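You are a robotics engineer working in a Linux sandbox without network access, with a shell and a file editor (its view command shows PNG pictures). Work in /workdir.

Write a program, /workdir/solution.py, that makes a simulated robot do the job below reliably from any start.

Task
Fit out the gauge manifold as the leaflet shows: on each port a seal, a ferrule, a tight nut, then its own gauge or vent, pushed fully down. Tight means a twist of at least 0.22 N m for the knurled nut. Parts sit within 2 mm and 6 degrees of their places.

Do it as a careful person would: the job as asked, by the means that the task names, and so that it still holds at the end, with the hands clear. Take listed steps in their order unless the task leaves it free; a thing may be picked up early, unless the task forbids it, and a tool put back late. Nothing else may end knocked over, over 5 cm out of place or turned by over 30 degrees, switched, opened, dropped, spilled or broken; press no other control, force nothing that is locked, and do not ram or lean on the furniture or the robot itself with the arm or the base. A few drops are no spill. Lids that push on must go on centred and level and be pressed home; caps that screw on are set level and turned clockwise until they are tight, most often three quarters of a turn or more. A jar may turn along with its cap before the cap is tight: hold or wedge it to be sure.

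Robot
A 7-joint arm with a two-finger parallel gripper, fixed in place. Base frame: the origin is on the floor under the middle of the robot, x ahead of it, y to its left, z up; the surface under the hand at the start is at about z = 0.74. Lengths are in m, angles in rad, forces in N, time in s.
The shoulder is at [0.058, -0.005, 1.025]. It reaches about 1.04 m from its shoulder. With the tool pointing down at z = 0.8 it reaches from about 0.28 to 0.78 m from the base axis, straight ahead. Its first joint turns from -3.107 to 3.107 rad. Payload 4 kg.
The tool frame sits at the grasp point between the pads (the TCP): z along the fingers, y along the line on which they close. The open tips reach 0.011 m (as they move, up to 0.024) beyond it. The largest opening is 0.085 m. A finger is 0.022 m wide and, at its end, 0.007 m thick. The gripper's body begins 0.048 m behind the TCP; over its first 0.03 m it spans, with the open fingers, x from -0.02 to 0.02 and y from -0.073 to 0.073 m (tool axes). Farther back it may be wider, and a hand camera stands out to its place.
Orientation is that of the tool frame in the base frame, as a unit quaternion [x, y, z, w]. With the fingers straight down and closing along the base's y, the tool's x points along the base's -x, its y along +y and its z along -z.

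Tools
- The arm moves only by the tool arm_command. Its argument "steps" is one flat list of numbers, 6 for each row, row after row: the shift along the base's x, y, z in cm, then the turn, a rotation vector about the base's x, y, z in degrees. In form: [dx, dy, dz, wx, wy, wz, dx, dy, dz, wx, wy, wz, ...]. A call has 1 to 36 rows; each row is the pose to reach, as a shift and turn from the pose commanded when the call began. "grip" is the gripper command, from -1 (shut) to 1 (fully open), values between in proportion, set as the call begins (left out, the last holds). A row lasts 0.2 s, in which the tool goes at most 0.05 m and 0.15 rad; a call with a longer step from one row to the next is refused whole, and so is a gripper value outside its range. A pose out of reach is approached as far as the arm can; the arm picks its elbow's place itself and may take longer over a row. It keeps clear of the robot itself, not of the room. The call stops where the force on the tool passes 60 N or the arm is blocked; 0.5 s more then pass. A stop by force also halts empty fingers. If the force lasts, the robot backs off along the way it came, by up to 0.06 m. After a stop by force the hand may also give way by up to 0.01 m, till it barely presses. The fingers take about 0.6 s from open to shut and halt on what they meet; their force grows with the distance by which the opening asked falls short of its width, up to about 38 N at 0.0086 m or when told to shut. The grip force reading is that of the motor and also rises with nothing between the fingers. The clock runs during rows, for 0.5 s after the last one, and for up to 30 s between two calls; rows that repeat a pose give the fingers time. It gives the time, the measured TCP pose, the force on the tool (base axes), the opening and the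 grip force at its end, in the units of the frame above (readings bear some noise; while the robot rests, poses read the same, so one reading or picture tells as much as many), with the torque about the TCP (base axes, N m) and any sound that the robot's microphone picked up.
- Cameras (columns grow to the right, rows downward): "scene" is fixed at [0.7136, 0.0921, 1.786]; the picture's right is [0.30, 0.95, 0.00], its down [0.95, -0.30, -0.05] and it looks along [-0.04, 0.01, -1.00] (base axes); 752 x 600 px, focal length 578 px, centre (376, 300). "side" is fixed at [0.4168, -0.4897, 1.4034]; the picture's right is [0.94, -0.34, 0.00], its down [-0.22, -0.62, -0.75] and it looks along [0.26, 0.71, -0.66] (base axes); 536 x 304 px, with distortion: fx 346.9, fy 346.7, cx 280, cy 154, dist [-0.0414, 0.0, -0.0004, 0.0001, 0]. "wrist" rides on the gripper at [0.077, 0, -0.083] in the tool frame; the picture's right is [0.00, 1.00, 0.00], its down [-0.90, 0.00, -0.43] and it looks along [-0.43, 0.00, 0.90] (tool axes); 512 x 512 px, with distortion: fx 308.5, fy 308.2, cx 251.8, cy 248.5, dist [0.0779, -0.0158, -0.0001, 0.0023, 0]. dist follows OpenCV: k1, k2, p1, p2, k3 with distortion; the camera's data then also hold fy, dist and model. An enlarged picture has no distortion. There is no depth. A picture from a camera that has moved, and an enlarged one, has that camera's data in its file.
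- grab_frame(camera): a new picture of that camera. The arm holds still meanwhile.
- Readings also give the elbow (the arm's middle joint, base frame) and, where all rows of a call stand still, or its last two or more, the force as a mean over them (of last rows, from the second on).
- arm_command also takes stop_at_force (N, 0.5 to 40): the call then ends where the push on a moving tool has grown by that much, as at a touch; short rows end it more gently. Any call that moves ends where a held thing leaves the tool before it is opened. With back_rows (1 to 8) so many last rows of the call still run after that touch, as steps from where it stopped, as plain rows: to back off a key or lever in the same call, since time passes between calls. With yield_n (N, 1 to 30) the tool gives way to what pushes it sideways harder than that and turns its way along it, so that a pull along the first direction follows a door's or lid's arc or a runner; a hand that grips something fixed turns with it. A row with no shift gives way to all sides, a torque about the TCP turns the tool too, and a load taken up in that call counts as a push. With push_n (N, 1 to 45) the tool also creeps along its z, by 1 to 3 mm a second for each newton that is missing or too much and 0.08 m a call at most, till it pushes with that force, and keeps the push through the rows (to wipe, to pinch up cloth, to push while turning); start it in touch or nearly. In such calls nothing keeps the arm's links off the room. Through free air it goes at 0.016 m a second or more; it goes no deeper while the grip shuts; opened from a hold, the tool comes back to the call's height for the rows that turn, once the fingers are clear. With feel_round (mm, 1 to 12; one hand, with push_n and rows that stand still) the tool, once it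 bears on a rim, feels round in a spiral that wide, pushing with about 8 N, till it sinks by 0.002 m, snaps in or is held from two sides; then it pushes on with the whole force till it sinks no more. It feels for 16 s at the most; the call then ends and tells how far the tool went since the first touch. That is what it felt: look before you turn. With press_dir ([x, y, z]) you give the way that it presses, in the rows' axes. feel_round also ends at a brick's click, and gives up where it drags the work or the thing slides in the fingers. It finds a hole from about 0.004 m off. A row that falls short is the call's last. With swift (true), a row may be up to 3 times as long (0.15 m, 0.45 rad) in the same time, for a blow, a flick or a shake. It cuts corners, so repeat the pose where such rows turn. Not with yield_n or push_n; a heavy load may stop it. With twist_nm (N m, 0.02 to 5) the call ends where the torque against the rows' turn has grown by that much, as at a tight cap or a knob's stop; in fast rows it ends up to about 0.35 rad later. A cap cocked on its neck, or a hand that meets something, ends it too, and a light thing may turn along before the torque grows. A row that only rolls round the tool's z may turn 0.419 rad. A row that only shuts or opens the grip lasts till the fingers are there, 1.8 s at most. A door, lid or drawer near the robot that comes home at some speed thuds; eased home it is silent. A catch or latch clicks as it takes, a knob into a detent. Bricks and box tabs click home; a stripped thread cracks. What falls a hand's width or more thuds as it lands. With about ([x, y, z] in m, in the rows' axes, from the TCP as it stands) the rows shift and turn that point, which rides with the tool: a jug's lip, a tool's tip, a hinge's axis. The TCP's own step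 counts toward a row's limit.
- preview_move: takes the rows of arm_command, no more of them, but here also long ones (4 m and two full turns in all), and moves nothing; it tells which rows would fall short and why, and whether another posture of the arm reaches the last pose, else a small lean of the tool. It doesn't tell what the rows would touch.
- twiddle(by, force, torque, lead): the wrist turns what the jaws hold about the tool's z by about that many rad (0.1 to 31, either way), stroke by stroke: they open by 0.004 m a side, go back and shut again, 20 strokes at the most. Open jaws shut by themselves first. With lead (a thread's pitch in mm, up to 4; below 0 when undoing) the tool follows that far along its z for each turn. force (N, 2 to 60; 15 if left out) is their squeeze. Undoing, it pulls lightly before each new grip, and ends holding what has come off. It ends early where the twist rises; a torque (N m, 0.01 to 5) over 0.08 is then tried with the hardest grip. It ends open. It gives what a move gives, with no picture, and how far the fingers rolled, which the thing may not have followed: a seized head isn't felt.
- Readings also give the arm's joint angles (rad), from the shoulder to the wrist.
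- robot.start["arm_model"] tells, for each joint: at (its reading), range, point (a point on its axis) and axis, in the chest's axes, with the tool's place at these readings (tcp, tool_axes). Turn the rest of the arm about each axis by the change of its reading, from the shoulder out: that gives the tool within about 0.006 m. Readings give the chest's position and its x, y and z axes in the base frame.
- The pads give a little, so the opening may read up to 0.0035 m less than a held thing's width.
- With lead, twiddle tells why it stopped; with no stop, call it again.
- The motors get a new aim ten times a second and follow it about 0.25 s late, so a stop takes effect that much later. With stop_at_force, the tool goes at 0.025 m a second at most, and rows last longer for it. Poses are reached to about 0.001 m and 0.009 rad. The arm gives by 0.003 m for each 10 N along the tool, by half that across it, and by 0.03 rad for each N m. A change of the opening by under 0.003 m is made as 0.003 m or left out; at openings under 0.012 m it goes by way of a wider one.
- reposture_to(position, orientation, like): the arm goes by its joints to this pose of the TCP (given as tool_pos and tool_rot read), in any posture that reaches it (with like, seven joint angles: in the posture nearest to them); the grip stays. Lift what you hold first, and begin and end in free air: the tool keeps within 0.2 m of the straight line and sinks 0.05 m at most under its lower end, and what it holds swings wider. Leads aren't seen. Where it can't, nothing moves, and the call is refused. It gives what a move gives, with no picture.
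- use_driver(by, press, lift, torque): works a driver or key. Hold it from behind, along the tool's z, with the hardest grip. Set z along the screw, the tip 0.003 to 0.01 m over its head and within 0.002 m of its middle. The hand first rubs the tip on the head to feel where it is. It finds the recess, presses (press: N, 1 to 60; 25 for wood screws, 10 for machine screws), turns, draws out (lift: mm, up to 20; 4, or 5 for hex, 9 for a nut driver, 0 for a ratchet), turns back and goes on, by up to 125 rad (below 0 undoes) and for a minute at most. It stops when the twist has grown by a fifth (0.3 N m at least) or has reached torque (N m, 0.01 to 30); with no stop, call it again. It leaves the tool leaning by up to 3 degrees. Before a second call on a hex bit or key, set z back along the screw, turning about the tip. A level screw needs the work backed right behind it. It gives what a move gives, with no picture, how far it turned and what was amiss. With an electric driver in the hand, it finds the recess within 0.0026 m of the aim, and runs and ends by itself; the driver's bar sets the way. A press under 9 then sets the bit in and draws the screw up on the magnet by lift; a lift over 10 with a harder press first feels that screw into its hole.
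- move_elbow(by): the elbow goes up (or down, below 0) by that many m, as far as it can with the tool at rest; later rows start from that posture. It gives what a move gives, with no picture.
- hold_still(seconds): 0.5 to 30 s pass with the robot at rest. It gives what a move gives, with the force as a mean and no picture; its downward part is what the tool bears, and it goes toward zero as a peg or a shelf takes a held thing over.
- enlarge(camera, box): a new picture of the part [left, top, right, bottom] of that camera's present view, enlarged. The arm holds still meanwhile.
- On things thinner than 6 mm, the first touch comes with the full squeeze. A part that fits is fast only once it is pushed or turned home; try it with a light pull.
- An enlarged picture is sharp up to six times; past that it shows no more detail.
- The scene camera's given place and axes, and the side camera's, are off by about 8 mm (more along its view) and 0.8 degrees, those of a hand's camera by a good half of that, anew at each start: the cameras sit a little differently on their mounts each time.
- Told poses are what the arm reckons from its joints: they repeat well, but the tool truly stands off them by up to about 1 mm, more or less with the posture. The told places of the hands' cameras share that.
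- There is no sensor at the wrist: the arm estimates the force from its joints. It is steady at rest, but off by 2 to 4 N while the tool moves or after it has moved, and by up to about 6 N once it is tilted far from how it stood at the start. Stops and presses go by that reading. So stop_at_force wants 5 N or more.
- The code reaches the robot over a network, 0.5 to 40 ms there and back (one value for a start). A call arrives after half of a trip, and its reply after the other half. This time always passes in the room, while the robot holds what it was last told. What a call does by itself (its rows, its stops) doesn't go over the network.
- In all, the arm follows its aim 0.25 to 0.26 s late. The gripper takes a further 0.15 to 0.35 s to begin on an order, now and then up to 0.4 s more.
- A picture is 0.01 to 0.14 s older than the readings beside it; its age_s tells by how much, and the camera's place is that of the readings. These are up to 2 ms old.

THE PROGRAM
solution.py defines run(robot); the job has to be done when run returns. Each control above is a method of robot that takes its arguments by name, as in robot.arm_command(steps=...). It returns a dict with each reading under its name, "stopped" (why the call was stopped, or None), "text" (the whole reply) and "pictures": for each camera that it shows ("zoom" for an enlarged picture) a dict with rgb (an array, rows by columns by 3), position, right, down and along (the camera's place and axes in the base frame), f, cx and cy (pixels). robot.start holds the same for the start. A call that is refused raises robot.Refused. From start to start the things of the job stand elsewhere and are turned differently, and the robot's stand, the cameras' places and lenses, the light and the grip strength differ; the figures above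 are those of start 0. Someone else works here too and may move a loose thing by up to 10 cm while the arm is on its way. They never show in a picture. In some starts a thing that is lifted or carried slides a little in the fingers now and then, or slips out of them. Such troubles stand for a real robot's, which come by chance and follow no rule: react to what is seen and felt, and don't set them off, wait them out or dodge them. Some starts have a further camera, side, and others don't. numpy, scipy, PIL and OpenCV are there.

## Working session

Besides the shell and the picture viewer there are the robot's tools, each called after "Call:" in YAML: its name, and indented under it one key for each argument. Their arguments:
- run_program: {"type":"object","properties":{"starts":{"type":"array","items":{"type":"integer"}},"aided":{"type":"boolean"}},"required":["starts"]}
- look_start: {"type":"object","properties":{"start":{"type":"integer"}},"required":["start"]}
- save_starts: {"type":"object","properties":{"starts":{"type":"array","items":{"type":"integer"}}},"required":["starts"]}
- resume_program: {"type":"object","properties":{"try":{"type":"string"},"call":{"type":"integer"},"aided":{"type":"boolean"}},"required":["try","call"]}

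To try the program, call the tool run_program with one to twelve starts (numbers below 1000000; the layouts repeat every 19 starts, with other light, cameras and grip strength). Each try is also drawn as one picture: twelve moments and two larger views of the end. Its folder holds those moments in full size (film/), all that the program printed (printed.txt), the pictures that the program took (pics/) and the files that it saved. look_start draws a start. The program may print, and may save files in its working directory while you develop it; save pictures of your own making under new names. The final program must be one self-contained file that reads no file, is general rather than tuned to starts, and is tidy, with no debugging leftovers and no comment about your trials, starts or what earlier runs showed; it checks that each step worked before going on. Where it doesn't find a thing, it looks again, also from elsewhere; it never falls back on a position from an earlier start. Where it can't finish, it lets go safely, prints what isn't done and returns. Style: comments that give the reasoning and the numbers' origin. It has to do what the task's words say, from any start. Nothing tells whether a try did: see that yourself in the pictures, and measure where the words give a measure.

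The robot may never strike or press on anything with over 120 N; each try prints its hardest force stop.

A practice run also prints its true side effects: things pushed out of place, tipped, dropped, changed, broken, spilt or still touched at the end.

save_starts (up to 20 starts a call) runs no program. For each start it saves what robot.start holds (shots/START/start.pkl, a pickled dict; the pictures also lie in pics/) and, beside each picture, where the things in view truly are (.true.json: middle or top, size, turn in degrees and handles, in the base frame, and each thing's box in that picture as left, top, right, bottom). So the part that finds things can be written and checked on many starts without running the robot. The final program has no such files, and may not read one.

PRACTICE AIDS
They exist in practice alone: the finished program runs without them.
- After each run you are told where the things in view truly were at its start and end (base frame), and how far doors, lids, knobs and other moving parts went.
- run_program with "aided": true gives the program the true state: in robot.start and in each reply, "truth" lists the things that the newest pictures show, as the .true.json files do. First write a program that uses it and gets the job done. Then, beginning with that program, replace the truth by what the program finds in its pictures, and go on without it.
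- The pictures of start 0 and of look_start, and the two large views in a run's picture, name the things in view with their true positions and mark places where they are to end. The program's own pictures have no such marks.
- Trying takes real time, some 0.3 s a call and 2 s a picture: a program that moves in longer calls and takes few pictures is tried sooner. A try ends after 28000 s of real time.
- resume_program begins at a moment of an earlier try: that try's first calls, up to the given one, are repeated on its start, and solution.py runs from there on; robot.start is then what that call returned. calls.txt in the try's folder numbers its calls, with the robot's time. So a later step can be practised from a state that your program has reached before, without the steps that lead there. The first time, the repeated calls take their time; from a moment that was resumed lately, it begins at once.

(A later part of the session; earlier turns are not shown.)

```bash
cd /workdir; cat dev/src/e_plan.py; sed -n 1,250p dev/src/f_job.py
```

```text
# ---------------------------------------------------------------------------------- planning

CRUISE = 0.125                 # over the table; the tallest loose gauge stands 0.110
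TILTS = np.array([0, 10, 20, -10, 30, -20, 40, -30, 50, 58, -40, 65, 72, -50, -58, 90, -90]) * DEG
SPINS = np.arange(36) * 10 * DEG
STROKE_STEP = 5                # degrees
LIFTING_REACH = 0.87           # the shoulder can't lift the heaviest gauge from 0.92 m, and barely from 0.9


def shut_width(shape):
    """The opening with the part in the fingers. The rubber seal holds only as a slim oval."""
    return 12.8 * MM if shape is SEAL else 2 * shape.radius


def open_width(shape):
    return 2 * shape.radius + (8 if shape in RINGS else 16) * MM


def straight_rise(shape):
    """How far the hand goes straight up or down at a part: a gauge's stem is 35 mm in its port."""
    return (22 if shape in RINGS else 45) * MM


def hold_for(shape, tilt, higher=0.0):
    """The tool's pose in the part's frame, closing along its y."""
    R, tip = attitude(0, tilt), tip_length(shut_width(shape))
    if shape in GAUGES:   # 9 mm of pad beyond the axis leave the tips clear of the table under a lying one
        return Pose(UP * shape.grip_at - R[:, 2] * (tip - 9 * MM), R)
    # The pads' lowest corner stays over the port's rim, which the ferrule enters by 3 mm. The seal
    # flips out unless they reach down to its foot; much deeper, they would also grip its ridge.
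    # Tilted, the corner moves in on the part's axis, so that the pads still bear from 1.5 mm over it.
    low = {SEAL: -2.2 if 0 < abs(tilt) < 35 * DEG else -0.8, FERRULE: 4, NUT: 3}[shape] * MM + higher
    slope, side = max(np.tan(abs(tilt)), 0.01), -1 if tilt < 0 else 1
    behind = np.clip(1.5 * (1 / slope - slope), -5, 11 * np.cos(tilt)) * MM
    return Pose(np.array([-side * behind, 0, low]) - R @ [-side * 11 * MM, 0, tip], R)


def loaded(width, shape=None, hold=None):
    """The hand's spheres together with points on what it holds, which may brush what it lay against."""
    points, radii = hand_spheres(width)
    load = np.empty((0, 3)) if shape is None else part_corners(shape, hold.inverse())
    return np.vstack([points, load]), np.append(radii, np.full(len(load), -2 * MM))


def lowest(pose, spheres):
    return (pose(spheres[0])[:, 2] - spheres[1]).min()


def raised(pose, spheres, floor, way=UP):
    """The pose, lifted that way till all is over `floor` and drawn in as far as the reach asks."""
    pose = pose.shifted(way * max(0, floor - lowest(pose, spheres)) / way[2])
    wrist = wrist_of(pose)
    excess = gap(wrist, 0) - np.sqrt(max((STRETCH - 4 * MM) ** 2 - wrist[2] ** 2, 0.1))
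    return pose.shifted(-max(excess, 0) * unit(wrist * [1, 1, 0]))


@dataclass
class Approach:
    """The way down to a grasp: from `hover` to `above`, and then straight to `goal`."""
    cost: float
    hover: Pose
    above: Pose
    goal: Pose


def best_approach(bench, thing, hold, ignore, start):
    """Spins the hand round a part; gives the approach with the most room, or None."""
    shape, at = thing.shape, thing.pose
    empty, full = hand_spheres(open_width(shape)), loaded(shut_width(shape), shape, hold)
    on_ridge = shape is SEAL and not thing.askew and bench.on_board(at.p) and at.p[2] > bench.table + RIDGE_TOP / 2
    options, paths = [], []
    for spin in SPINS + (bench.board.yaw - at.yaw if on_ridge else 0):
        goal = at * Pose.level(np.zeros(3), spin) * hold
        if goal.axis[2] > -0.25 or abs(goal.R[2, 1]) > 0.1 or lowest(goal, empty) < bench.table - 0.3 * MM or strain(goal) == np.inf:
            continue
        # A seal is best taken across its ridge; any other way, the tips bear on the ridge.
        on_top = on_ridge and abs(goal.R[:, 1] @ bench.board.R[:, 0]) > 0.1
        if on_top and lowest(goal, empty) < at.p[2] - 0.3 * MM:
            continue
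        # What is too heavy to lift out there slides in along the table till it comes off.
        excess = max(0, gap(goal.p, SHOULDER) - LIFTING_REACH) if shape is COLD_CATHODE else 0
        drawn = goal.shifted(-excess * unit(goal.axis * [1, 1, 0])) if excess else goal
        above = drawn.shifted(UP * straight_rise(shape))
        # Rising partly backwards keeps the part in the camera's view.
        hover = raised(above, full, max(bench.table + CRUISE, at.p[2] + 0.06), unit(UP - goal.axis))
        cost = max(strain(pose) for pose in (goal, above, hover))
        if cost < np.inf:
            slant, detour = np.arccos(min(1, -goal.axis[2])), Rotation.from_matrix(hover.R @ start.R.T).magnitude()
            cost += 0.6 * slant + 0.4 * slant**2 + 0.05 * detour + 0.7 * on_top + 3 * thing.steep * abs(np.sin(spin))
            options.append(Approach(cost, hover, above, goal))
            path = [straight(above, hover, share) for share in np.linspace(0, 1, 5)]
            paths.append([np.vstack([a(empty[0]), b(full[0])]) for a, b in zip([goal] + path, [above] + path)])
            if shape is COLD_CATHODE:
                slid = [straight(goal, drawn, k / 6) if excess else above for k in range(1, 6)]
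                paths[-1] += [np.vstack([pose(empty[0]), pose(full[0])]) for pose in slid]
            if thing.askew:   # the fingers must not shut on what it lies on
                paths[-1].append(np.vstack([goal(hand_spheres(shut_width(shape))[0]), above(full[0])]))
    if not options:
        return None
    ignore = [*ignore, bench.board] if on_ridge else ignore
    rooms = bench.clearance(np.array(paths), np.append(empty[1], full[1]), ignore).min(1)
    for option, room in zip(options, rooms):
        option.cost += 3 * max(0, 1 - room / (12 * MM)) ** 2
        option.room = room #DEV
    return min((o for o, room in zip(options, rooms) if room > 0.5 * MM), key=lambda o: o.cost, default=None)


@dataclass
class Plan:
    cost: float
    thing: Thing
    pick: Approach


def best_plan(bench, things, seat, ignore, start):
    """Which of these things to take, and how, so that it can be set down at `seat`."""
    best, shape = None, things[0].shape
    # Beside a bracket, a ring can still be taken by its upper part.
    for higher, tilt in lattice({FERRULE: (0, 2.8 * MM), NUT: (0, 4.5 * MM, 10 * MM)}.get(shape, [0]), TILTS):
        cost = 0.6 * max(0, -tilt) + 2.5 * higher / shape.height   # tilted back, the camera sees less
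        hold = hold_for(shape, tilt, higher)
        for thing in things:
            if best and best.cost < cost + 0.6 * abs(tilt) * (thing.upright + (seat.axis[2] > 0.7)):   # it can't win
                continue
            pick = best_approach(bench, thing, hold, [thing, *ignore], start)
            if pick is None or (best and best.cost < cost + pick.cost):
                continue
            put = best_approach(bench, Thing(shape, seat), hold, [thing, *ignore], pick.goal)
            total = put and cost + pick.cost + put.cost + 0.3 * gap(pick.hover.p, start.p)
            if put and (best is None or total < best.cost):
                best = Plan(total, thing, pick)
                best.put, best.tilt, best.higher = put, tilt, higher #DEV
    return best


def nut_stroke(bench, foot, ignore):
    """The tool's poses along the longest clockwise stroke for which there is room."""
    points, radii = hand_spheres(open_width(NUT))
    best = []
    for tilt in np.array([0, 8, 16, 25]) * DEG:
        poses = [Pose.level(foot, bearing(foot) + spin) * hold_for(NUT, tilt) for spin in np.arange(120, -121, -STROKE_STEP) * DEG]
        rooms = bench.clearance(np.array([pose(points) for pose in poses]), radii, ignore)
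        stroke = []
        for pose, room in zip(poses, rooms):
            stroke = stroke + [pose] if room > 5 * MM and strain(pose.shifted(UP * straight_rise(NUT))) < np.inf else []
            best = max(best, stroke, key=len)
        if len(best) > 18:
            return best
    return best if len(best) > 9 else None


# --------------------------------------------------------------------------------------- job

TABLE = 0.74                   # as the task gives it; the calibration refines it
TOUCH = 7                      # N; the force reading is off by up to 4 N in motion
# The height of each part's foot over its port's foot when it is home; the nut's is before it is turned.
SEAT = {SEAL: 13 * MM, FERRULE: 17 * MM, NUT: 17 * MM, **dict.fromkeys(GAUGES, 0.0)}
SEAL_DROP = 8 * MM             # the seal is let go with the tips just over the rim, and falls in
NUT_HOME = 12 * MM
TIGHTEN = "tightening"
STEPS = [(SEAL, FERRULE, NUT, TIGHTEN, gauge) for gauge in GAUGES]
PITCH = 1.4 * MM
# Views for the calibration: the first of two ports, distance, yaw and tilt in degrees.
CALIBRATION_VIEWS = ((2, 0.33, 0, 25), (2, 0.2, 0, 25), (2, 0.2, 90, 20), (1, 0.2, -90, 20), (1, 0.21, -30, 0), (0, 0.2, 45, 40))
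# Where a search looks, in the manifold's frame, and its yaw in degrees; some views go behind the bar.
SEARCH_VIEWS = ((0, -0.06, 0), (-0.25, 0, 0), (0.3, 0, 0), (0, 0.15, 0), (-0.15, -0.1, 60), (0.15, -0.1, -60),
                (0.45, -0.1, 0), (0.4, 0.25, 0), (-0.35, 0.22, 0), (-0.4, -0.1, 0))


class Fitter:
    """Does the job, step by step. `held` is the part in the fingers, `hold` the tool's pose in its frame."""

    def __init__(self, robot):
        self.robot = robot
        self.arm = Arm(robot)
        self.bench = None
        self.held = self.hold = None
        self.done = set()     # (step, port), once it is checked
        self.missing = 0      # how many parts the last search left unaccounted for
        self.false_alarms = []   # where a close look found no ring
        self.retreat = None   # while the hand is down at something: the two poses that lead back up

    # ---- getting about

    def spheres(self):
        return loaded(self.arm.width, self.held, self.hold)

    def go_home(self, azimuth):
        """Puts the elbow up, over the table's near edge, with the camera looking straight down."""
        self.arm.reposture(Pose(np.append(SHOULDER[:2] + 0.45 * turn(UP * azimuth)[:2, 0], 1.1), attitude(azimuth, 25 * DEG)))

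    def travel(self, goal, **options):
        """Goes to the goal over the top of everything, as low as leaves 15 mm of room."""
        arm, spheres = self.arm, self.spheres()
        for height in CRUISE + np.array([0, 0.03, 0.06, 0.1, 0.15, 0.2]):
            a, b = (raised(pose, spheres, self.bench.table + height - 2 * MM) for pose in (arm.pose, goal))
            across = [between(a, b, share) for share in np.linspace(0, 1, 30)]
            if (self.bench.clearance(np.array([pose(spheres[0]) for pose in across]), spheres[1]).min() > 15 * MM
                    and min(lowest(pose, spheres) for pose in across) > self.bench.table + CRUISE - 8 * MM):
                break
        else:
            raise Trouble("no free way")
        rows = rows_between(a, b, between)
        if np.linalg.norm(a.p - arm.pose.p) > MM:
            rows = rows_between(arm.pose, a, straight) + rows
        if np.linalg.norm(b.p - goal.p) > MM:
            rows += rows_between(b, goal, straight)
        self.expect_free(arm.follow(rows, **options))
        log('travel', height, 'err', (arm.pose.p - goal.p) * 1000, 'q', arm.joints.round(2), posture(goal).round(2)) #DEV

    @staticmethod
    def expect_free(stopped):
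        if stopped:
            raise Trouble(stopped)

    def descend(self, goal, slow=8 * MM, pace=MM, force=TOUCH):
        """Goes straight to the goal, the last stretch at `pace` a row; tells whether it touched."""
        arm = self.arm
        length = max(np.linalg.norm(goal.p - arm.pose.p), MM)
        left = np.append(np.arange(length - 3 * MM, slow, -3 * MM), np.arange(min(slow, length - pace), 0, -pace))
        stopped = arm.follow([straight(goal, arm.pose, rest / length) for rest in left] + [goal], stop_at_force=force)
        log('descend', (arm.pose.p - goal.p) * 1000, np.array(arm.reply['ft_force']), stopped or '') #DEV
        return stopped

    def bear_on(self, top, yaw):
        """Presses with the shut fingers where a top should be; gives how much higher they bear."""
        goal = Pose(top + UP * tip_length(0), attitude(yaw))
        above = goal.shifted(UP * 0.04)
        self.travel(above, grip=-1)
        self.retreat = [above, above]
        self.descend(goal.shifted(-UP * 6 * MM), slow=0.024, pace=1.5 * MM, force=15)
        return self.arm.pose.p[2] - goal.p[2]

    # ---- finding things

    def view_from(self, target, distance, yaw, tilt):
        """Aims the camera at the target, with less tilt where the wrist would be too straight."""
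        poses = [raised(camera_pose(target, distance, bearing(target) + yaw * DEG, (tilt - less) * DEG),
                        self.spheres(), self.bench.table + CRUISE) for less in range(0, 31, 5)]
        self.travel(next((pose for pose in poses if strain(pose) < 0.7), poses[0]))

    def look_about(self, point):
        self.view_from(np.append(point[:2], self.bench.table), 0.34, 0, 22)
        self.bench.update(self.arm.look())

    def find_bench(self):
        """The scene camera tells where to look first; the hand camera has the last word."""
        hint = find_manifold(View(self.robot.start["pictures"]["scene"]), TABLE)
        for azimuth in ([bearing(hint.p)] if hint else []) + list(np.array([0, -40, 40, -80, 80, -20, 20]) * DEG):
            self.go_home(azimuth)
            manifold = find_manifold(self.arm.look(), TABLE)
            if manifold:
                self.bench = Bench(manifold)
                return
        raise Trouble("the manifold is not to be seen")

    def calibrate(self):
        """Finds the camera's true place on the hand, and the manifold's, from the ports seen from
        several sides. Only bearings count: a ring's size is a poor measure of its distance."""
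        shots = []
        for first, distance, yaw, tilt in CALIBRATION_VIEWS:
            rims = np.array(self.bench.ports) + UP * PORT.height
            self.view_from(rims[first:first + 2].mean(0), distance, yaw, tilt)
            shots += [(port, self.arm.look(rims[port], 0.034)) for port in (first, first + 1)]

        def sighting(port, view, x, step, count, depths):
            view.camera = view.told * Pose(x[:3], turn(x[3:6]))
            foot = Pose.level(x[6:9], x[9])(PORT_FEET[port])
            u, v, ray = sight_lines(view, foot + UP * PORT.height)
            ways = [slide(u, step, count), slide(v, step, count), slide(ray, 6 * MM, depths)]
            pose, _ = fit_shape(view, PORT, Pose.level(foot), ways if depths else ways[:2])
            return port, view.told, view.camera.local(pose(UP * PORT.height)), np.array([u, v])

        def misses(x, table):   # in units of what is to be expected: 0.2 mm, and the task's 5 mm and 0.5 degrees
            rims = Pose.level(x[6:9], x[9])(PORT_FEET + UP * PORT.height)
            off = [across @ ((told * Pose(x[:3], turn(x[3:6])))(seen) - rims[port]) for port, told, seen, across in sightings]
            return np.concatenate([np.ravel(off) / (0.2 * MM), x[:3] / (5 * MM), x[3:6] / 0.008, [(x[8] - table) / (0.02 * MM)]])

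        # The camera's height on the hand and the table's height pass for each other. The task gives
        # the latter roughly; a touch then gives it as the arm reckons it, which may be 1 mm off.
        x = np.concatenate([self.arm.mount, self.bench.manifold.p, [self.bench.manifold.yaw]])
        for rough, search in ((True, (0.6 * MM, 28, 2)), (False, (0.3 * MM, 4, 0))):
            table = TABLE if rough else self.feel_table(Pose.level(x[6:9], x[9]))
            sightings = [sighting(port, view, x, *search) for port, view in shots]
            x = least_squares(misses, x, x_scale=MM, loss="soft_l1", args=[table]).x
        log('cal', (x * 1000).round(2), 'miss', (misses(x, table)[:-7] * 0.2).round(1)) #DEV
        self.arm.mount, self.bench = x[:6], Bench(Pose.level(x[6:9], x[9]))
        return np.median(np.abs(misses(x, table)[:-7])) < 2

    def feel_table(self, manifold):
        """The table's height, by a touch on the bar between the middle ports, closing along it."""
        top = manifold(PORT_FEET.mean(0))
        height = self.bear_on(top, bearing(top) + wrap(2 * (manifold.yaw + np.pi / 2 - bearing(top))) / 2)
        self.withdraw()
        log('touch', height * 1000) #DEV
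        return manifold.p[2] + height if abs(height) < 3 * MM else TABLE

    def survey(self):
        """Looks over the whole mat, for the furniture and the loose parts."""
        bench, views = self.bench, []
        for x, distance, tilt in ((-0.25, 0.46, 36), (0, 0.5, 32), (0.3, 0.46, 36)):
            self.view_from(bench.manifold([x, 0, 0]), distance, 0, tilt)
            views.append(self.arm.look())
            if x < 0:
                board, score = find_square(views, BOARD_LOOK, bench.manifold * Pose.level([-0.28, 0, 0]))
                bench.board = fit_ridges(self.arm.look(board.p, 0.08), board) if score > 0.5 else None
                log('board', score) #DEV
        rack, score = find_square(views[1:], RACK_LOOK, bench.manifold * Pose.level([0.3, 0, 0]))
        bench.rack = rack if score > 0.4 else None
        log('rack', score, rack.p) #DEV
        leaflet, score = find_leaflet(views, bench.manifold * Pose.level([0, -0.22, 0], np.pi))
        bench.leaflet = leaflet if score > 0.4 else None
        log('leaflet', score, leaflet.p, leaflet.yaw / DEG) #DEV
        for view in views:
            bench.update(view)
        spots = bench.manifold(lattice(np.arange(-0.3, 0.4, 0.02), np.arange(0.08, 0.25, 0.02), [0]))
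        bench.spots = np.array([spot for spot in spots if 0.42 < gap(spot, SHOULDER) < 0.68
                                and any(view.share(MAT, spot + circle(0.06)).mean() > 0.8 for view in views)])

    def search(self):
        """Looks from one side after another till all parts are accounted for: one that is not seen
        is also an obstacle that is not seen. A ring that is still missing then is taken to be the
        stray patch that most often held up in an enlargement."""
        arm, bench, strays = self.arm, self.bench, []
        for x, y, yaw in SEARCH_VIEWS:
            if bench.missing():
                self.view_from(bench.manifold([x, y, 0]), 0.36, yaw, 22)
                bench.update(arm.look())
                for shape in set(bench.missing()) & set(RINGS):
                    for patch in bench.strays(arm.look(), shape)[:8]:
                        strays += bench.strays(arm.look(patch.middle, 0.04), shape)
        for shape in bench.missing():
            fresh = [stray for stray in strays if stray.shape is shape
                     and all(gap(stray.middle, thing.middle) > 0.01 for thing in bench.loose(shape))
                     and sum(gap(stray.middle, point) < 0.02 for point in self.false_alarms) < 2]
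            bench.things += sorted(fresh, key=lambda a: sum(gap(a.middle, b.middle) < 0.015 for b in fresh))[-1:]
        self.missing = len(bench.missing())
        log('search', [s.name for s in bench.missing()], [(t.shape.name, t.middle) for t in bench.things if t.askew]) #DEV

    # ---- taking a part

    def seat(self, shape, port):
        return Pose.level(self.bench.ports[port] + UP * (SEAT[shape] + SEAL_DROP * (shape is SEAL)))

    def hover_over(self, shape, seat, ignore, near):
        """Goes over the part that is best taken (or the one `near` a point), and looks whether
        all is still as it was. Gives the plan for it."""
        arm, bench = self.arm, self.bench
        for looks in range(6):
            things = [thing for thing in bench.loose(shape) if not thing.askew]
            if not things:
                break
            if near is not None:
                things = [min(things, key=lambda thing: gap(thing.middle, near))]
            plan = best_plan(bench, things, seat, ignore, arm.pose)
            if plan is None:
                raise NoRoom(f"there is no room to take the {shape.name}")
            log('plan', shape.name, plan.thing.middle, 'tilt', plan.tilt / DEG, 'higher', plan.higher * 1000, 'room', plan.pick.room * 1000, plan.put.room * 1000, 'cost', plan.cost) #DEV
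            if looks and gap(plan.pick.hover.p, arm.pose.p) < 0.03:
                return plan
            self.travel(plan.pick.hover, grip=arm.grip_value(open_width(shape) + 0.02))
            bench.update(arm.look())
        raise Trouble(f"the {shape.name} does not stay where it is seen")

    def measure(self, thing):
        """Measures a loose part closely."""
        shape = thing.shape
        view = self.arm.look(thing.middle, shape.radius + shape.height / 2 + 0.008)
        ways = sideways(0.5 * MM, 10) if thing.upright else on_table(0.8 * MM, 5, 2 * DEG, 3)
        pose, score = fit_shape(view, shape, thing.pose, ways)
        log('measure', shape.name, pose.p, (pose.p - thing.pose.p) * 1000, score, fit_gauge(view, shape, pose, MM, 1)[1] if shape in GAUGES else '') #DEV
        dbg(view, shape, pose, 1.0, thing.pose) #DEV
        if score < CLEAR or (shape is NUT and upended(view, pose)):
            self.doubt(thing)
            raise Trouble(f"the {shape.name} does not lie as it seemed to")
        thing.pose = pose

    def doubt(self, thing):
        """A gauge is struck off, to be found anew. A ring counts as askew, unless its place turns out bare."""
        thing.askew = True
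        if thing.shape in GAUGES:
            self.bench.things.remove(thing)

    def take(self, shape, seat, ignore=(), near=None):
        """Picks a part up in such a way that it can be set down at `seat`."""
        arm = self.arm
        plan = self.hover_over(shape, seat, ignore, near)
        thing, pick = plan.thing, plan.pick
        hold = thing.pose.inverse() * pick.goal
        # A ring behind the manifold is measured from straight above, before the hand goes down.
        hidden = shape in RINGS and not self.bench.in_sight(thing, pick.above(CAMERA))
        if hidden:
            log('hidden') #DEV
            self.view_from(thing.middle, 0.19, 0, 20)
            self.measure(thing)
            self.travel(pick.hover)
        self.expect_free(arm.follow(rows_between(arm.pose, pick.hover, between) + rows_between(pick.hover, pick.above, straight, 0.025),
                                    grip=arm.grip_value(open_width(shape))))
        self.retreat = [pick.above, pick.hover]
```

```bash
cd /workdir; sed -n 251,480p dev/src/f_job.py
```

```text
        if not hidden:
            self.measure(thing)
        goal = thing.pose * hold
        above = self.retreat[0] = pick.above.shifted(goal.p - pick.goal.p)
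        if self.descend(goal, slow=4 * MM) and np.linalg.norm(arm.pose.p - goal.p) > 2 * MM:
            self.doubt(thing)
            raise Trouble(f"the fingers met something on the way to the {shape.name}")
        arm.grip(shut_width(shape) - 9 * MM)   # 9 mm short gives the full force
        log('grip', arm.width, arm.reply['gripper_force'], np.array(arm.reply['ft_force'])) #DEV
        self.held, self.hold = shape, thing.pose.inverse() * arm.pose
        if not self.holding():
            self.doubt(thing)
            raise Trouble(f"the fingers missed the {shape.name}")
        self.bench.things.remove(thing)
        if gap(above.p, goal.p) > MM:
            arm.move(above, 2.5 * MM)
            log('drawn in', (arm.pose.p - above.p) * 1000, arm.reply['stopped']) #DEV
        self.withdraw()

    def holding(self):
        """The pads give by up to 3.5 mm."""
        return self.held is not None and -4.5 * MM < self.arm.width - shut_width(self.held) < 2.5 * MM

    def withdraw(self):
        """Goes back the way it came down."""
        (above, hover), self.retreat = self.retreat, None
        self.expect_free(self.arm.follow(rows_between(self.arm.pose, above, straight, 0.015)
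                                         + rows_between(above, hover, straight, 0.03)))

    def check_hold(self):
        """Measures how the part sits in the fingers: it may have slid, or turned about their line."""
        arm, shape = self.arm, self.held
        if not self.holding():
            raise Trouble(f"the {shape.name} has slipped out")
        part = arm.pose * self.hold.inverse()
        view = arm.look(part(UP * shape.height / 2), shape.radius + shape.height / 2 + 0.01)
        across = arm.pose.R[:, 1]
        ahead = unit(np.cross(across, part.axis))
        part = Pose(part.p - across * (across @ (part.p - arm.pose.p)), np.array([ahead, across, np.cross(ahead, across)]).T)
        _, up, ray = sight_lines(view, part(UP * shape.height))
        if shape is SEAL:   # it can't have slid far down without falling out
            stretch, ways = np.array([1, 0.47, 1]), [slide(ahead, 0.4 * MM, 12), slide(across, 0.4 * MM, 3)]
        else:
            stretch, ways = 1.0, [slide(up, 0.4 * MM, 18), slide(across, 0.4 * MM, 3), slide(ray, 2 * MM, 3)]
        pose, score = fit_shape(view, shape, part, ways, stretch)
        # Seen along its axis, a part looks much the same when it is pitched; that takes clear proof.
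        pitched, better = fit_shape(view, shape, part, ways + [swing(across, 2.5 * DEG, 5)], stretch)
        log('hold', shape.name, 'w', arm.width, (part.local(pose.p) * 1000).round(2), score, '|', (part.local(pitched.p) * 1000).round(2), 'pitch', np.degrees(np.arcsin(pitched.axis @ ahead)), better, 'tilt', np.arcsin(arm.pose.R[2, 0]) / DEG, true_hold(shape, part)) #DEV
        if better > 1.15 * score:
            pose = pitched
        dbg(view, shape, pose, stretch, part) #DEV
        self.hold = pose.inverse() * arm.pose

    # ---- setting a part down

    def look_over(self, hover):
        """Stands back from a port, so that the camera looks down on it past the fingers."""
        back = hover.shifted(0.04 * unit(np.cross(hover.R[:, 1], UP)))
        self.travel(raised(back, self.spheres(), self.bench.table + CRUISE))

    def port_offset(self, port):
        """Where the port seems to be from here, less where it is: the arm's error in this posture."""
        arm, fitted = self.arm, self.bench.fitted[port]
        shape = NUT if NUT in fitted else PORT
        known = Pose.level(self.bench.ports[port] + UP * NUT_HOME * (shape is NUT))
        view = arm.look(known(UP * shape.height), 0.03)
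        view.cover(part_corners(self.held, arm.pose * self.hold.inverse()))
        if FERRULE in fitted and shape is PORT:
            view.cover(part_corners(FERRULE, self.seat(FERRULE, port)))
        pose, score = fit_shape(view, shape, known, sideways(0.4 * MM, 5))
        log('port', port, shape.name, (pose.p - known.p) * 1000, score) #DEV
        dbg(view, shape, pose, 1.0, known) #DEV
        return pose.p - known.p if score > CLEAR else np.zeros(3)

    def approach(self, seat, ignore):
        approach = best_approach(self.bench, Thing(self.held, seat), self.hold, ignore, self.arm.pose)
        if approach is None:
            raise NoRoom(f"there is no room to set the {self.held.name} down")
        return approach

    def come_down(self, approach):
        arm = self.arm
        self.expect_free(arm.follow(rows_between(arm.pose, approach.hover, between)
                                    + rows_between(approach.hover, approach.above, straight, 0.02)))
        self.retreat = [approach.above, approach.hover]

    def let_go(self):
        """The squeeze is eased off first, so that a seal slides down between the pads, level."""
        self.arm.grip(self.arm.width + MM)
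        self.arm.grip(open_width(self.held))
        self.held = None
        self.withdraw()

    def press_in(self, goal):
        """Lowers the held part to its place. A ring that lands on the rim stays 3 mm high, and then
        feels for the hole. A gauge need only be 10 mm into its nut: let go, it lines itself up."""
        arm, gauge = self.arm, self.held in GAUGES
        # Going on past its place by 3 mm, the arm's give presses it with 10 N.
        self.descend(goal.shifted(-UP * 3 * MM), slow=0.04 if gauge else 0.012, pace=1.5 * MM if gauge else MM)
        log('short', (arm.pose.p[2] - goal.p[2]) * 1000) #DEV
        allowed = (20 if gauge else 2.2) * MM
        if self.holding() and arm.pose.p[2] - goal.p[2] > allowed:
            stopped = arm.feel_round(3 * MM, 10)
            log('feel', (arm.pose.p - goal.p) * 1000, stopped) #DEV
        if not self.holding() or arm.pose.p[2] - goal.p[2] > allowed or gap(arm.pose.p, goal.p) > 5 * MM:
            raise Trouble(f"the {self.held.name} does not go in")

    def put(self, port):
        """Sets the held part on the port."""
        shape = self.held
        seat = self.seat(shape, port)
        self.look_over(self.approach(seat, [port]).hover)
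        self.check_hold()
        seat = seat.shifted(self.port_offset(port))
        seat = seat.shifted(globals().get('OFFSET', np.zeros(3)) @ self.arm.pose.R.T) #DEV
        approach = self.approach(seat, [port])
        self.come_down(approach)
        if shape is SEAL:
            self.descend(approach.goal)
        else:
            self.press_in(approach.goal)
        self.bench.fitted[port].append(shape)
        self.let_go()

    def set_aside(self, seat):
        """Sets the held part down on the mat."""
        self.travel(self.approach(seat, []).hover)
        self.check_hold()
        approach = self.approach(seat, [])
        self.come_down(approach)
        self.descend(approach.goal.shifted(-UP * MM))
        self.bench.things.append(Thing(self.held, seat))
        self.let_go()

    def free_hand(self):
        """Sets down what the hand holds, wherever there is room."""
        for lying in (False, True)[:1 + (self.held in GAUGES)]:
            for seat in self.bench.free_seats(self.held, lying):
                if best_approach(self.bench, Thing(self.held, seat), self.hold, [], self.arm.pose):
                    return self.set_aside(seat)
        raise Trouble(f"there is no room to set the {self.held.name} down")

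    def move_aside(self, thing, useful=lambda moved: True):
        """Moves a part to free mat, standing if it can be; tells whether there was a useful place."""
        for lying in (False, True)[:1 + (not thing.upright)]:
            for seat in self.bench.free_seats(thing.shape, lying):
                if (gap(seat.p, thing.pose.p) > 0.03 and best_plan(self.bench, [thing], seat, [], self.arm.pose)
                        and useful(Thing(thing.shape, seat))):
                    log('set aside', thing.shape.name, thing.middle, seat.p, lying) #DEV
                    self.take(thing.shape, seat, near=thing.middle)
                    self.set_aside(seat)
                    return True

    def make_room(self, works, around):
        """Moves aside the one loose thing near these points without which `works(ignore)` holds."""
        def distance(thing):
            return min(gap(thing.middle, point) for point in around)

        near = sorted((thing for thing in self.bench.things if MM < distance(thing) < 0.2), key=distance)
        return any(works([thing]) and self.move_aside(thing) for thing in near)

    # ---- rings that have fallen

    def examine(self, thing):
        """Looks straight down on a ring that is askew; gives it as it lies, and whether it is upended."""
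        arm, bench, shape = self.arm, self.bench, thing.shape
        bench.things.remove(thing)
        self.view_from(thing.middle, 0.19, 0, 20)
        strays = [stray for stray in bench.strays(arm.look(thing.middle, 0.06), shape) if gap(stray.middle, thing.middle) < 0.04]
        thing = min(strays, key=lambda stray: gap(stray.middle, thing.middle), default=thing)
        if shape is NUT and not thing.steep:   # on the board or on a port it has no patch of its own, but edges
            view = arm.look(thing.middle, 0.04)
            if upended(view, thing.pose):
                return thing, True
            strays = strays or fit_shape(view, NUT, thing.pose, sideways(0.6 * MM, 10))[1] > CLEAR
        if not strays:
            self.false_alarms.append(thing.middle)
            raise Trouble(f"there is no {shape.name} where one seemed to be")
        return thing, False

    def plan_righting(self, thing, flip):
        """A low and steep grasp, if need be 7 mm off the ring's middle, away from what it leans on."""
        offsets = circle(7 * MM, n=12)
        away = offsets[self.bench.clearance((thing.pose(UP * 0.01) + offsets)[:, None]).argmax()]
        seats = self.bench.free_seats(thing.shape, lying=flip)[:8 if flip else 2]
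        options = []
        for rise, offset, seat in itertools.product(np.arange(0, 16, 2) * MM, (0 * away, away), seats):
            cost = 0.5 * rise / MM + offset.any()
            if all(cost + 0.3 < total for total, *_ in options):
                plan = best_plan(self.bench, [replace(thing, pose=thing.pose.shifted(UP * rise + offset))], seat, [], self.arm.pose)
                options += [(cost + plan.pick.cost, plan, seat)] if plan else []
                log('righting', thing.shape.name, thing.pose.p, 'steep', thing.steep, 'flip', flip, 'rise', rise * 1000, offset, 'tilt', plan.tilt / DEG, plan.higher, 'seat', seat.p, options[-1][0]) if plan else 0 #DEV
        if not options:
            raise Trouble(f"there is no room to take the fallen {thing.shape.name}")
        return min(options, key=lambda option: option[0])[1:]

    def right(self, thing):
        """Takes a ring as it lies and sets it on free mat. One that is held by its faces then stands
        on its side, and is pushed over; an upended nut is stood on its side for that."""
        arm, shape = self.arm, thing.shape
        thing, flip = self.examine(thing)
        plan, seat = self.plan_righting(thing, flip)
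        self.travel(plan.pick.hover, grip=arm.grip_value(open_width(shape)))
        self.come_down(plan.pick)
        self.descend(plan.pick.goal.shifted(-UP * 3.5 * MM), slow=8 * MM)
        if not MM < arm.grip(0) < shut_width(shape) + 5 * MM:
            arm.grip(open_width(shape))
            raise Trouble(f"the fingers missed the fallen {shape.name}")
        log('pinch', arm.width, arm.reply['gripper_force'], np.array(arm.reply['ft_force'])) #DEV
        by_faces = arm.width < shape.height + 3 * MM
        self.held, self.hold = shape, plan.thing.pose.inverse() * plan.pick.goal
        self.withdraw()
        approach = self.approach(seat, [])
        self.travel(approach.hover)
        self.come_down(approach)
        self.descend(approach.goal, slow=0.02)
        middle, faces = seat(UP * shape.height / 2), arm.pose.R[:, 1]
        self.let_go()
        if flip or by_faces:
            self.topple(shape, middle, faces if by_faces else seat.axis)
        self.look_about(middle)

    def topple(self, shape, middle, way):
        """Pushes a ring that stands on its side over that way, at three quarters of its height."""
        behind = np.append(middle[:2] - 0.03 * way[:2], self.bench.table + 1.5 * shape.radius + tip_length(0))
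        start = Pose(behind, attitude(bearing(middle)))
        self.travel(start.shifted(UP * 0.03), grip=-1)
        if not self.descend(start):
            self.arm.move(start.shifted(way * 0.04), 0.006)
```

```bash
cd /workdir; sed -n 481,710p dev/src/f_job.py; cat dev/src/rec.py
```

```text
    # ---- checking a port

    def inspect(self, shape, port):
        """Looks down on the port; tells whether the part is home there. A ring that lies askew
        counts as loose again."""
        bench = self.bench
        home = Pose.level(bench.ports[port] + UP * SEAT[shape])
        self.view_from(home(UP * shape.height), 0.19, 0, 20)
        view = self.arm.look(home(UP * shape.height), 0.04)
        pose = find_on_port(view, shape, home)
        dbg(view, shape, pose or home, 1.0, home) #DEV
        log('inspect', shape.name, pose and (pose.p - home.p) * 1000) #DEV
        if pose and shape in GAUGES:
            return self.push_down(np.append(pose.p[:2], home.p[2] + shape.height))
        wrong_way_up = pose and shape is NUT and upended(view, pose)
        if pose and np.linalg.norm(pose.p - home.p) < 1.5 * MM and not wrong_way_up:
            return True
        bench.fitted[port].remove(shape)
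        if pose:
            on_rim = Pose.level(np.append(pose.p[:2], bench.ports[port][2] + PORT.height + MM))
            bench.things.append(Thing(shape, on_rim, askew=shape is SEAL or wrong_way_up))
        return False

    def push_down(self, top):
        """Pushes on a gauge; tells whether the fingers bear where its top should be."""
        height = self.bear_on(top, bearing(top))
        log('push', height * 1000) #DEV
        if height > 2 * MM:
            self.arm.feel_round(2 * MM, 30)
            height = self.arm.pose.p[2] - tip_length(0) - top[2]
            log('push felt', height * 1000, self.arm.reply['stopped']) #DEV
        self.withdraw()
        return abs(height) < 2 * MM

    # ---- the nuts

    def screw(self, stroke, angle):
        """Rolls the fingers round the nut by at least so many degrees, stroke by stroke."""
        arm = self.arm
        every = 4 if stroke[0].axis[2] < -0.999 else 1   # a row that only rolls may turn 24 degrees
        forth = [pose.shifted(-UP * PITCH * i * STROKE_STEP / 360) for i, pose in enumerate(stroke)]
        for _ in range(0, angle, (len(stroke) - 1) * STROKE_STEP):
            arm.grip(0)
            self.expect_free(arm.follow(forth[::every] + forth[-1:]))
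            log('stroke', (len(stroke) - 1) * STROKE_STEP, 'M', arm.reply["moment"][2], 'w', arm.width, arm.reply['gripper_force'], np.array(arm.reply['ft_force'])) #DEV
            arm.grip(open_width(NUT))
            self.expect_free(arm.follow(stroke[::-every] + stroke[:1]))

    def nut_height(self, home):
        """How far the nut stands over its place; the camera sees it at a slant between the fingers."""
        view = self.arm.look(home(UP * NUT.height), 0.034)
        pose, score = fit_shape(view, NUT, home, [slide(UP, 0.5 * MM, 16), slide(self.arm.pose.R[:, 1], 0.4 * MM, 3)])
        log('nut height', (pose.p - home.p) * 1000, score, [(t['centre'][2], t['yaw']) for t in REC.last.get('truth') or [] if 'nut' in t['name'] and gap(np.array(t['centre']), home.p) < 0.01]) #DEV
        dbg(view, NUT, pose, 1.0, home) #DEV
        if score < CLEAR:
            raise Trouble("the nut is not on its port")
        return pose.p[2] - home.p[2]

    def tighten(self, port):
        """The nut runs down by 5.5 mm in four to five turns. The twist that the arm reads is too
        noisy to stop by, but under the hardest grip the pads slip only at 0.3 to 0.6 N m. So the
        nut is tight when it is down and 400 degrees, worth 1.6 mm, have hardly sunk it further."""
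        arm, bench = self.arm, self.bench
        home = Pose.level(bench.ports[port] + UP * NUT_HOME)
        stroke = nut_stroke(bench, home.p, [port])
        if stroke is None:
            self.make_room(lambda ignore: nut_stroke(bench, home.p, [port, *ignore]), [home.p])
            return False
        above = stroke[0].shifted(UP * straight_rise(NUT))
        hover = raised(above, self.spheres(), bench.table + CRUISE + 0.01)
        self.travel(hover, grip=arm.grip_value(open_width(NUT)))
        self.come_down(Approach(0, hover, above, stroke[0]))
        self.expect_free(self.descend(stroke[0], slow=0, force=12))
        height = self.nut_height(home)
        for angle in (1200, 400, 400, 400, 400, 400):
            self.screw(stroke, angle)
            before, height = height, self.nut_height(home)
            if before - height < 0.6 * MM:
                break
        self.withdraw()
        log('tight', before - height < 0.6 * MM and height < 2 * MM) #DEV
        return before - height < 0.6 * MM and height < 2 * MM

    # ---- the whole

    def recover(self, set_down):
        """After trouble: gets clear, and looks what has become of things round about."""
        arm = self.arm
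        if self.held and not self.holding():
            arm.grip(max(arm.width + 6 * MM, open_width(self.held)))
            self.held = None
        if self.retreat:
            with suppress(Trouble):
                self.withdraw()
        if np.abs(arm.joints - posture(arm.pose)).max() > 1.3:   # the arm has wound itself up
            log('unwind', arm.joints.round(2), posture(arm.pose).round(2)) #DEV
            arm.move(raised(arm.pose, self.spheres(), self.bench.table + 0.25))
            self.go_home(bearing(self.bench.manifold.p))
        if self.held and set_down:
            self.free_hand()
        if not self.held:
            self.look_about(arm.pose.p)

    def fetch(self, shape, port):
        """Takes the part for a port, or else does one thing that leads up to that."""
        bench, seat = self.bench, self.seat(shape, port)
        if len(bench.missing()) > self.missing or not bench.loose(shape):
            self.search()
        for thing in bench.things:
            if thing.askew:
                return self.right(thing)
        if not bench.loose(shape):
            raise Lost(f"no loose {shape.name} is to be seen")
        with suppress(NoRoom):   # one that lies on the port's rim has to be the one
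            return self.take(shape, seat, [port], seat.p if any(gap(t.middle, seat.p) < 0.02 for t in bench.loose(shape)) else None)
        things = bench.loose(shape)

        def plan(candidates, ignore):
            return best_plan(bench, candidates, seat, [port, *ignore], self.arm.pose)

        if (self.make_room(lambda ignore: plan(things, ignore), [seat.p, *(thing.middle for thing in things)])
                or any(self.move_aside(thing, lambda moved: plan([moved], [thing])) for thing in things)):
            return
        if shape in RINGS:
            return self.doubt(things[0])
        if things[0].upright or not self.move_aside(things[0]):
            raise NoRoom(f"there is no room to take the {shape.name}")

    def fit_part(self, shape, port):
        """One try at fitting a part; tells whether it is home."""
        bench = self.bench
        if self.held not in (None, shape):
            self.free_hand()
        if self.held is None:
            # A part that has slipped out and is nowhere to be seen may have fallen onto the port.
            if shape not in bench.fitted[port] and shape in bench.missing():
                bench.fitted[port].append(shape)
            if shape in bench.fitted[port] and self.inspect(shape, port):
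                return True
            if shape not in bench.fitted[port]:
                self.fetch(shape, port)
        if self.held:
            self.put(port)
            return self.inspect(shape, port)

    def do(self, step, port):
        """Tries a step till it has worked, if those before it on this port have."""
        log('=====', getattr(step, 'name', step), port); checkpoint(self) #DEV
        if any((earlier, port) not in self.done for earlier in STEPS[port][:STEPS[port].index(step)]):
            return
        searches = 0
        for tries in range(4 if step is TIGHTEN else 12):
            try:
                if (step, port) in self.done or (self.tighten(port) if step is TIGHTEN else self.fit_part(step, port)):
                    return self.done.add((step, port))
            except (Trouble, self.robot.Refused) as trouble:
                log('TROUBLE', trouble) #DEV
                # A part that twice fails to go in is set down, to be taken afresh.
                with suppress(Trouble, self.robot.Refused):
                    self.recover(set_down=tries % 2 or isinstance(trouble, NoRoom))
                searches += isinstance(trouble, Lost)
                if searches == 2:
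                    return

    def clear_ports(self):
        """A gauge that stands hard by a port would hinder the nut, and be boxed in by the other gauges."""
        for thing in [thing for shape in GAUGES for thing in self.bench.loose(shape) if thing.upright]:
            if gap(thing.middle, np.array(self.bench.ports)).min() < thing.shape.radius + 35 * MM:
                try:
                    self.move_aside(thing)
                except (Trouble, self.robot.Refused):
                    self.recover(set_down=True)

    def next_gauge(self, ports):
        """First goes a gauge that the others would box in once they are fitted. Else the easiest
        does, which clears the way for the others."""
        def cost(bench, port):
            things = bench.loose(GAUGES[port])
            plan = things and best_plan(bench, things, self.seat(GAUGES[port], port), [port], self.arm.pose)
            return plan.cost if plan else np.inf

        def boxed_in(port):
            full = copy(self.bench)
            full.fitted, full.things = [[NUT, gauge] for gauge in GAUGES], full.loose(GAUGES[port])
            return cost(full, port) == np.inf

        return min(ports, key=lambda port: cost(self.bench, port) - 100 * boxed_in(port))

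    def work(self):
        if self.bench is None: #DEV1
            self.find_bench()
            if not any(self.calibrate() for _ in range(3)):
                raise Trouble("the ports are not seen clearly")
            self.survey()
            self.search()
        ports = list(range(len(GAUGES)))
        for shape, port in itertools.product((SEAL, FERRULE), ports):
            self.do(shape, port)
        self.clear_ports()
        for port, step in itertools.product(ports, (NUT, TIGHTEN)):
            self.do(step, port)
        while ports:
            port = self.next_gauge(ports)
            ports.remove(port)
            self.do(GAUGES[port], port)

    def leave(self):
        """Empties the hand and takes it well clear."""
        if self.held:
            self.recover(set_down=True)
        if self.bench:
            self.travel(raised(self.arm.pose, self.spheres(), self.bench.table + 0.25))


def run(robot):
    fitter = Fitter(robot)
    if 'STATE' in globals(): restore(fitter) #DEV
    for stage in (fitter.work, fitter.leave):
        try:
            stage()
        except (Trouble, robot.Refused) as trouble:
            print("Stopped:", trouble)
    for port, steps in enumerate(STEPS):
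        left = [getattr(step, "name", step) for step in steps if (step, port) not in fitter.done]
        if left:
            print(f"Not done on port {port + 1} from the end cap:", ", ".join(left))

# ---- development only: record every call
_LOG=None
def log(*a):
    global _LOG
    if _LOG is None: _LOG=open('log.txt','w')
    print('[%d]'%REC.n,*[('%.4g'%x if isinstance(x,(float,np.floating)) else x) for x in a],file=_LOG,flush=True)
import pickle as _pk, time as _tm, traceback as _tb
class _Rec:
    def __init__(s, robot):
        s._r = robot; s.start = robot.start; s.Refused = robot.Refused; s.n = 0; s.t0=_tm.time()
        s.f = open('rec.pkl', 'wb'); s._put('start', {}, robot.start)
    def _put(s, name, kw, o):
        o = dict(o)
        if o.get('pictures'):
            pics = {}
            for k, p in o['pictures'].items():
                fn = None
                if name in ('start', 'enlarge', 'grab_frame'):
                    fn = 'p%04d_%s.jpg' % (s.n, k)
                    cv2.imwrite(fn, np.ascontiguousarray(p['rgb'][:, :, ::-1]), [cv2.IMWRITE_JPEG_QUALITY, 96, cv2.IMWRITE_JPEG_SAMPLING_FACTOR, cv2.IMWRITE_JPEG_SAMPLING_FACTOR_444])
                pics[k] = dict(p, rgb=fn)
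            o['pictures'] = pics
        _pk.dump((name, kw, o), s.f); s.f.flush()
    def __getattr__(s, name):
        fn = getattr(s._r, name)
        def call(**kw):
            s.n += 1
            try: o = fn(**kw)
            except s.Refused as e:
                s._put(name, kw, {'refused': str(e)}); raise
            s._put(name, kw, o); s.last = o; return o
        return call
_run = run
def run(robot):
    global REC
    REC = _Rec(robot)
    np.set_printoptions(precision=4, suppress=True, linewidth=200)
    if 'STATE' in globals():
        REC.start = robot.hold_still(seconds=0.5)
    _run(REC)
    print('calls', REC.n, 'wall %.0f' % (_tm.time() - REC.t0))
def true_hold(shape, part):
    m = part(UP * shape.height / 2)
    T = [t for t in REC.last.get('truth') or [] if shape.name in t['name'] and np.linalg.norm(np.array(t['centre']) - m) < 0.03]
    return T and 'TRUE %s tilt %s' % (((part.local(T[0]['centre']) - UP * shape.height / 2) * 1000).round(1), T[0]['tilt'])
def dbg(view, shape, pose, stretch=1.0, nominal=None):
    with open('fits.pkl', 'ab') as f: _pk.dump((REC.n, shape.name, _pl(pose), _pl(nominal), _pl(view.camera), cv2.imencode('.png', view.unseen)[1], view.gain), f)
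    im = view.rgb[:, :, ::-1].copy(); im[view.unseen > 0] //= 2
    for u in view.pixels(pose(shape.edges(pose.local(view.camera.p) / stretch)[0] * stretch)): cv2.circle(im, (int(round(u[0])), int(round(u[1]))), 1, (0, 0, 255), -1)
    cv2.putText(im, str(REC.n), (5, 30), 0, 1, (255, 255, 255), 2)
    cv2.imwrite('d%04d.jpg' % REC.n, im)
def _pl(p): return None if p is None else (p.p.tolist(), p.R.tolist())
def checkpoint(f):
    b = f.bench
    open('state_%04d.txt' % REC.n, 'w').write(repr(dict(mount=f.arm.mount.tolist(), gain=f.arm.gain.tolist(), poses=[_pl(p) for p in (b.manifold, b.rack, b.board, b.leaflet)],
        things=[(t.shape.name, _pl(t.pose), float(t.score)) for t in b.things], fitted=[[s.name for s in x] for x in b.fitted], done=[(getattr(s, 'name', s), p) for s, p in f.done], spots=b.spots.round(4).tolist())))
def restore(f):
    P = lambda p: p and Pose(np.array(p[0]), np.array(p[1])); N = {s.name: s for s in RINGS + GAUGES}
    f.arm.mount = np.array(STATE['mount']); f.arm.gain = np.array(STATE['gain']); m, *rest = map(P, STATE['poses'])
    b = f.bench = Bench(m); b.rack, b.board, b.leaflet = rest
    b.things = [Thing(N[n], P(p), s) for n, p, s in STATE['things']]; b.fitted = [[N[n] for n in x] for x in STATE['fitted']]
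    f.done = {(N.get(s, TIGHTEN), p) for s, p in STATE['done']}; b.spots = np.array(STATE.get('spots', b.spots))
    return f
```

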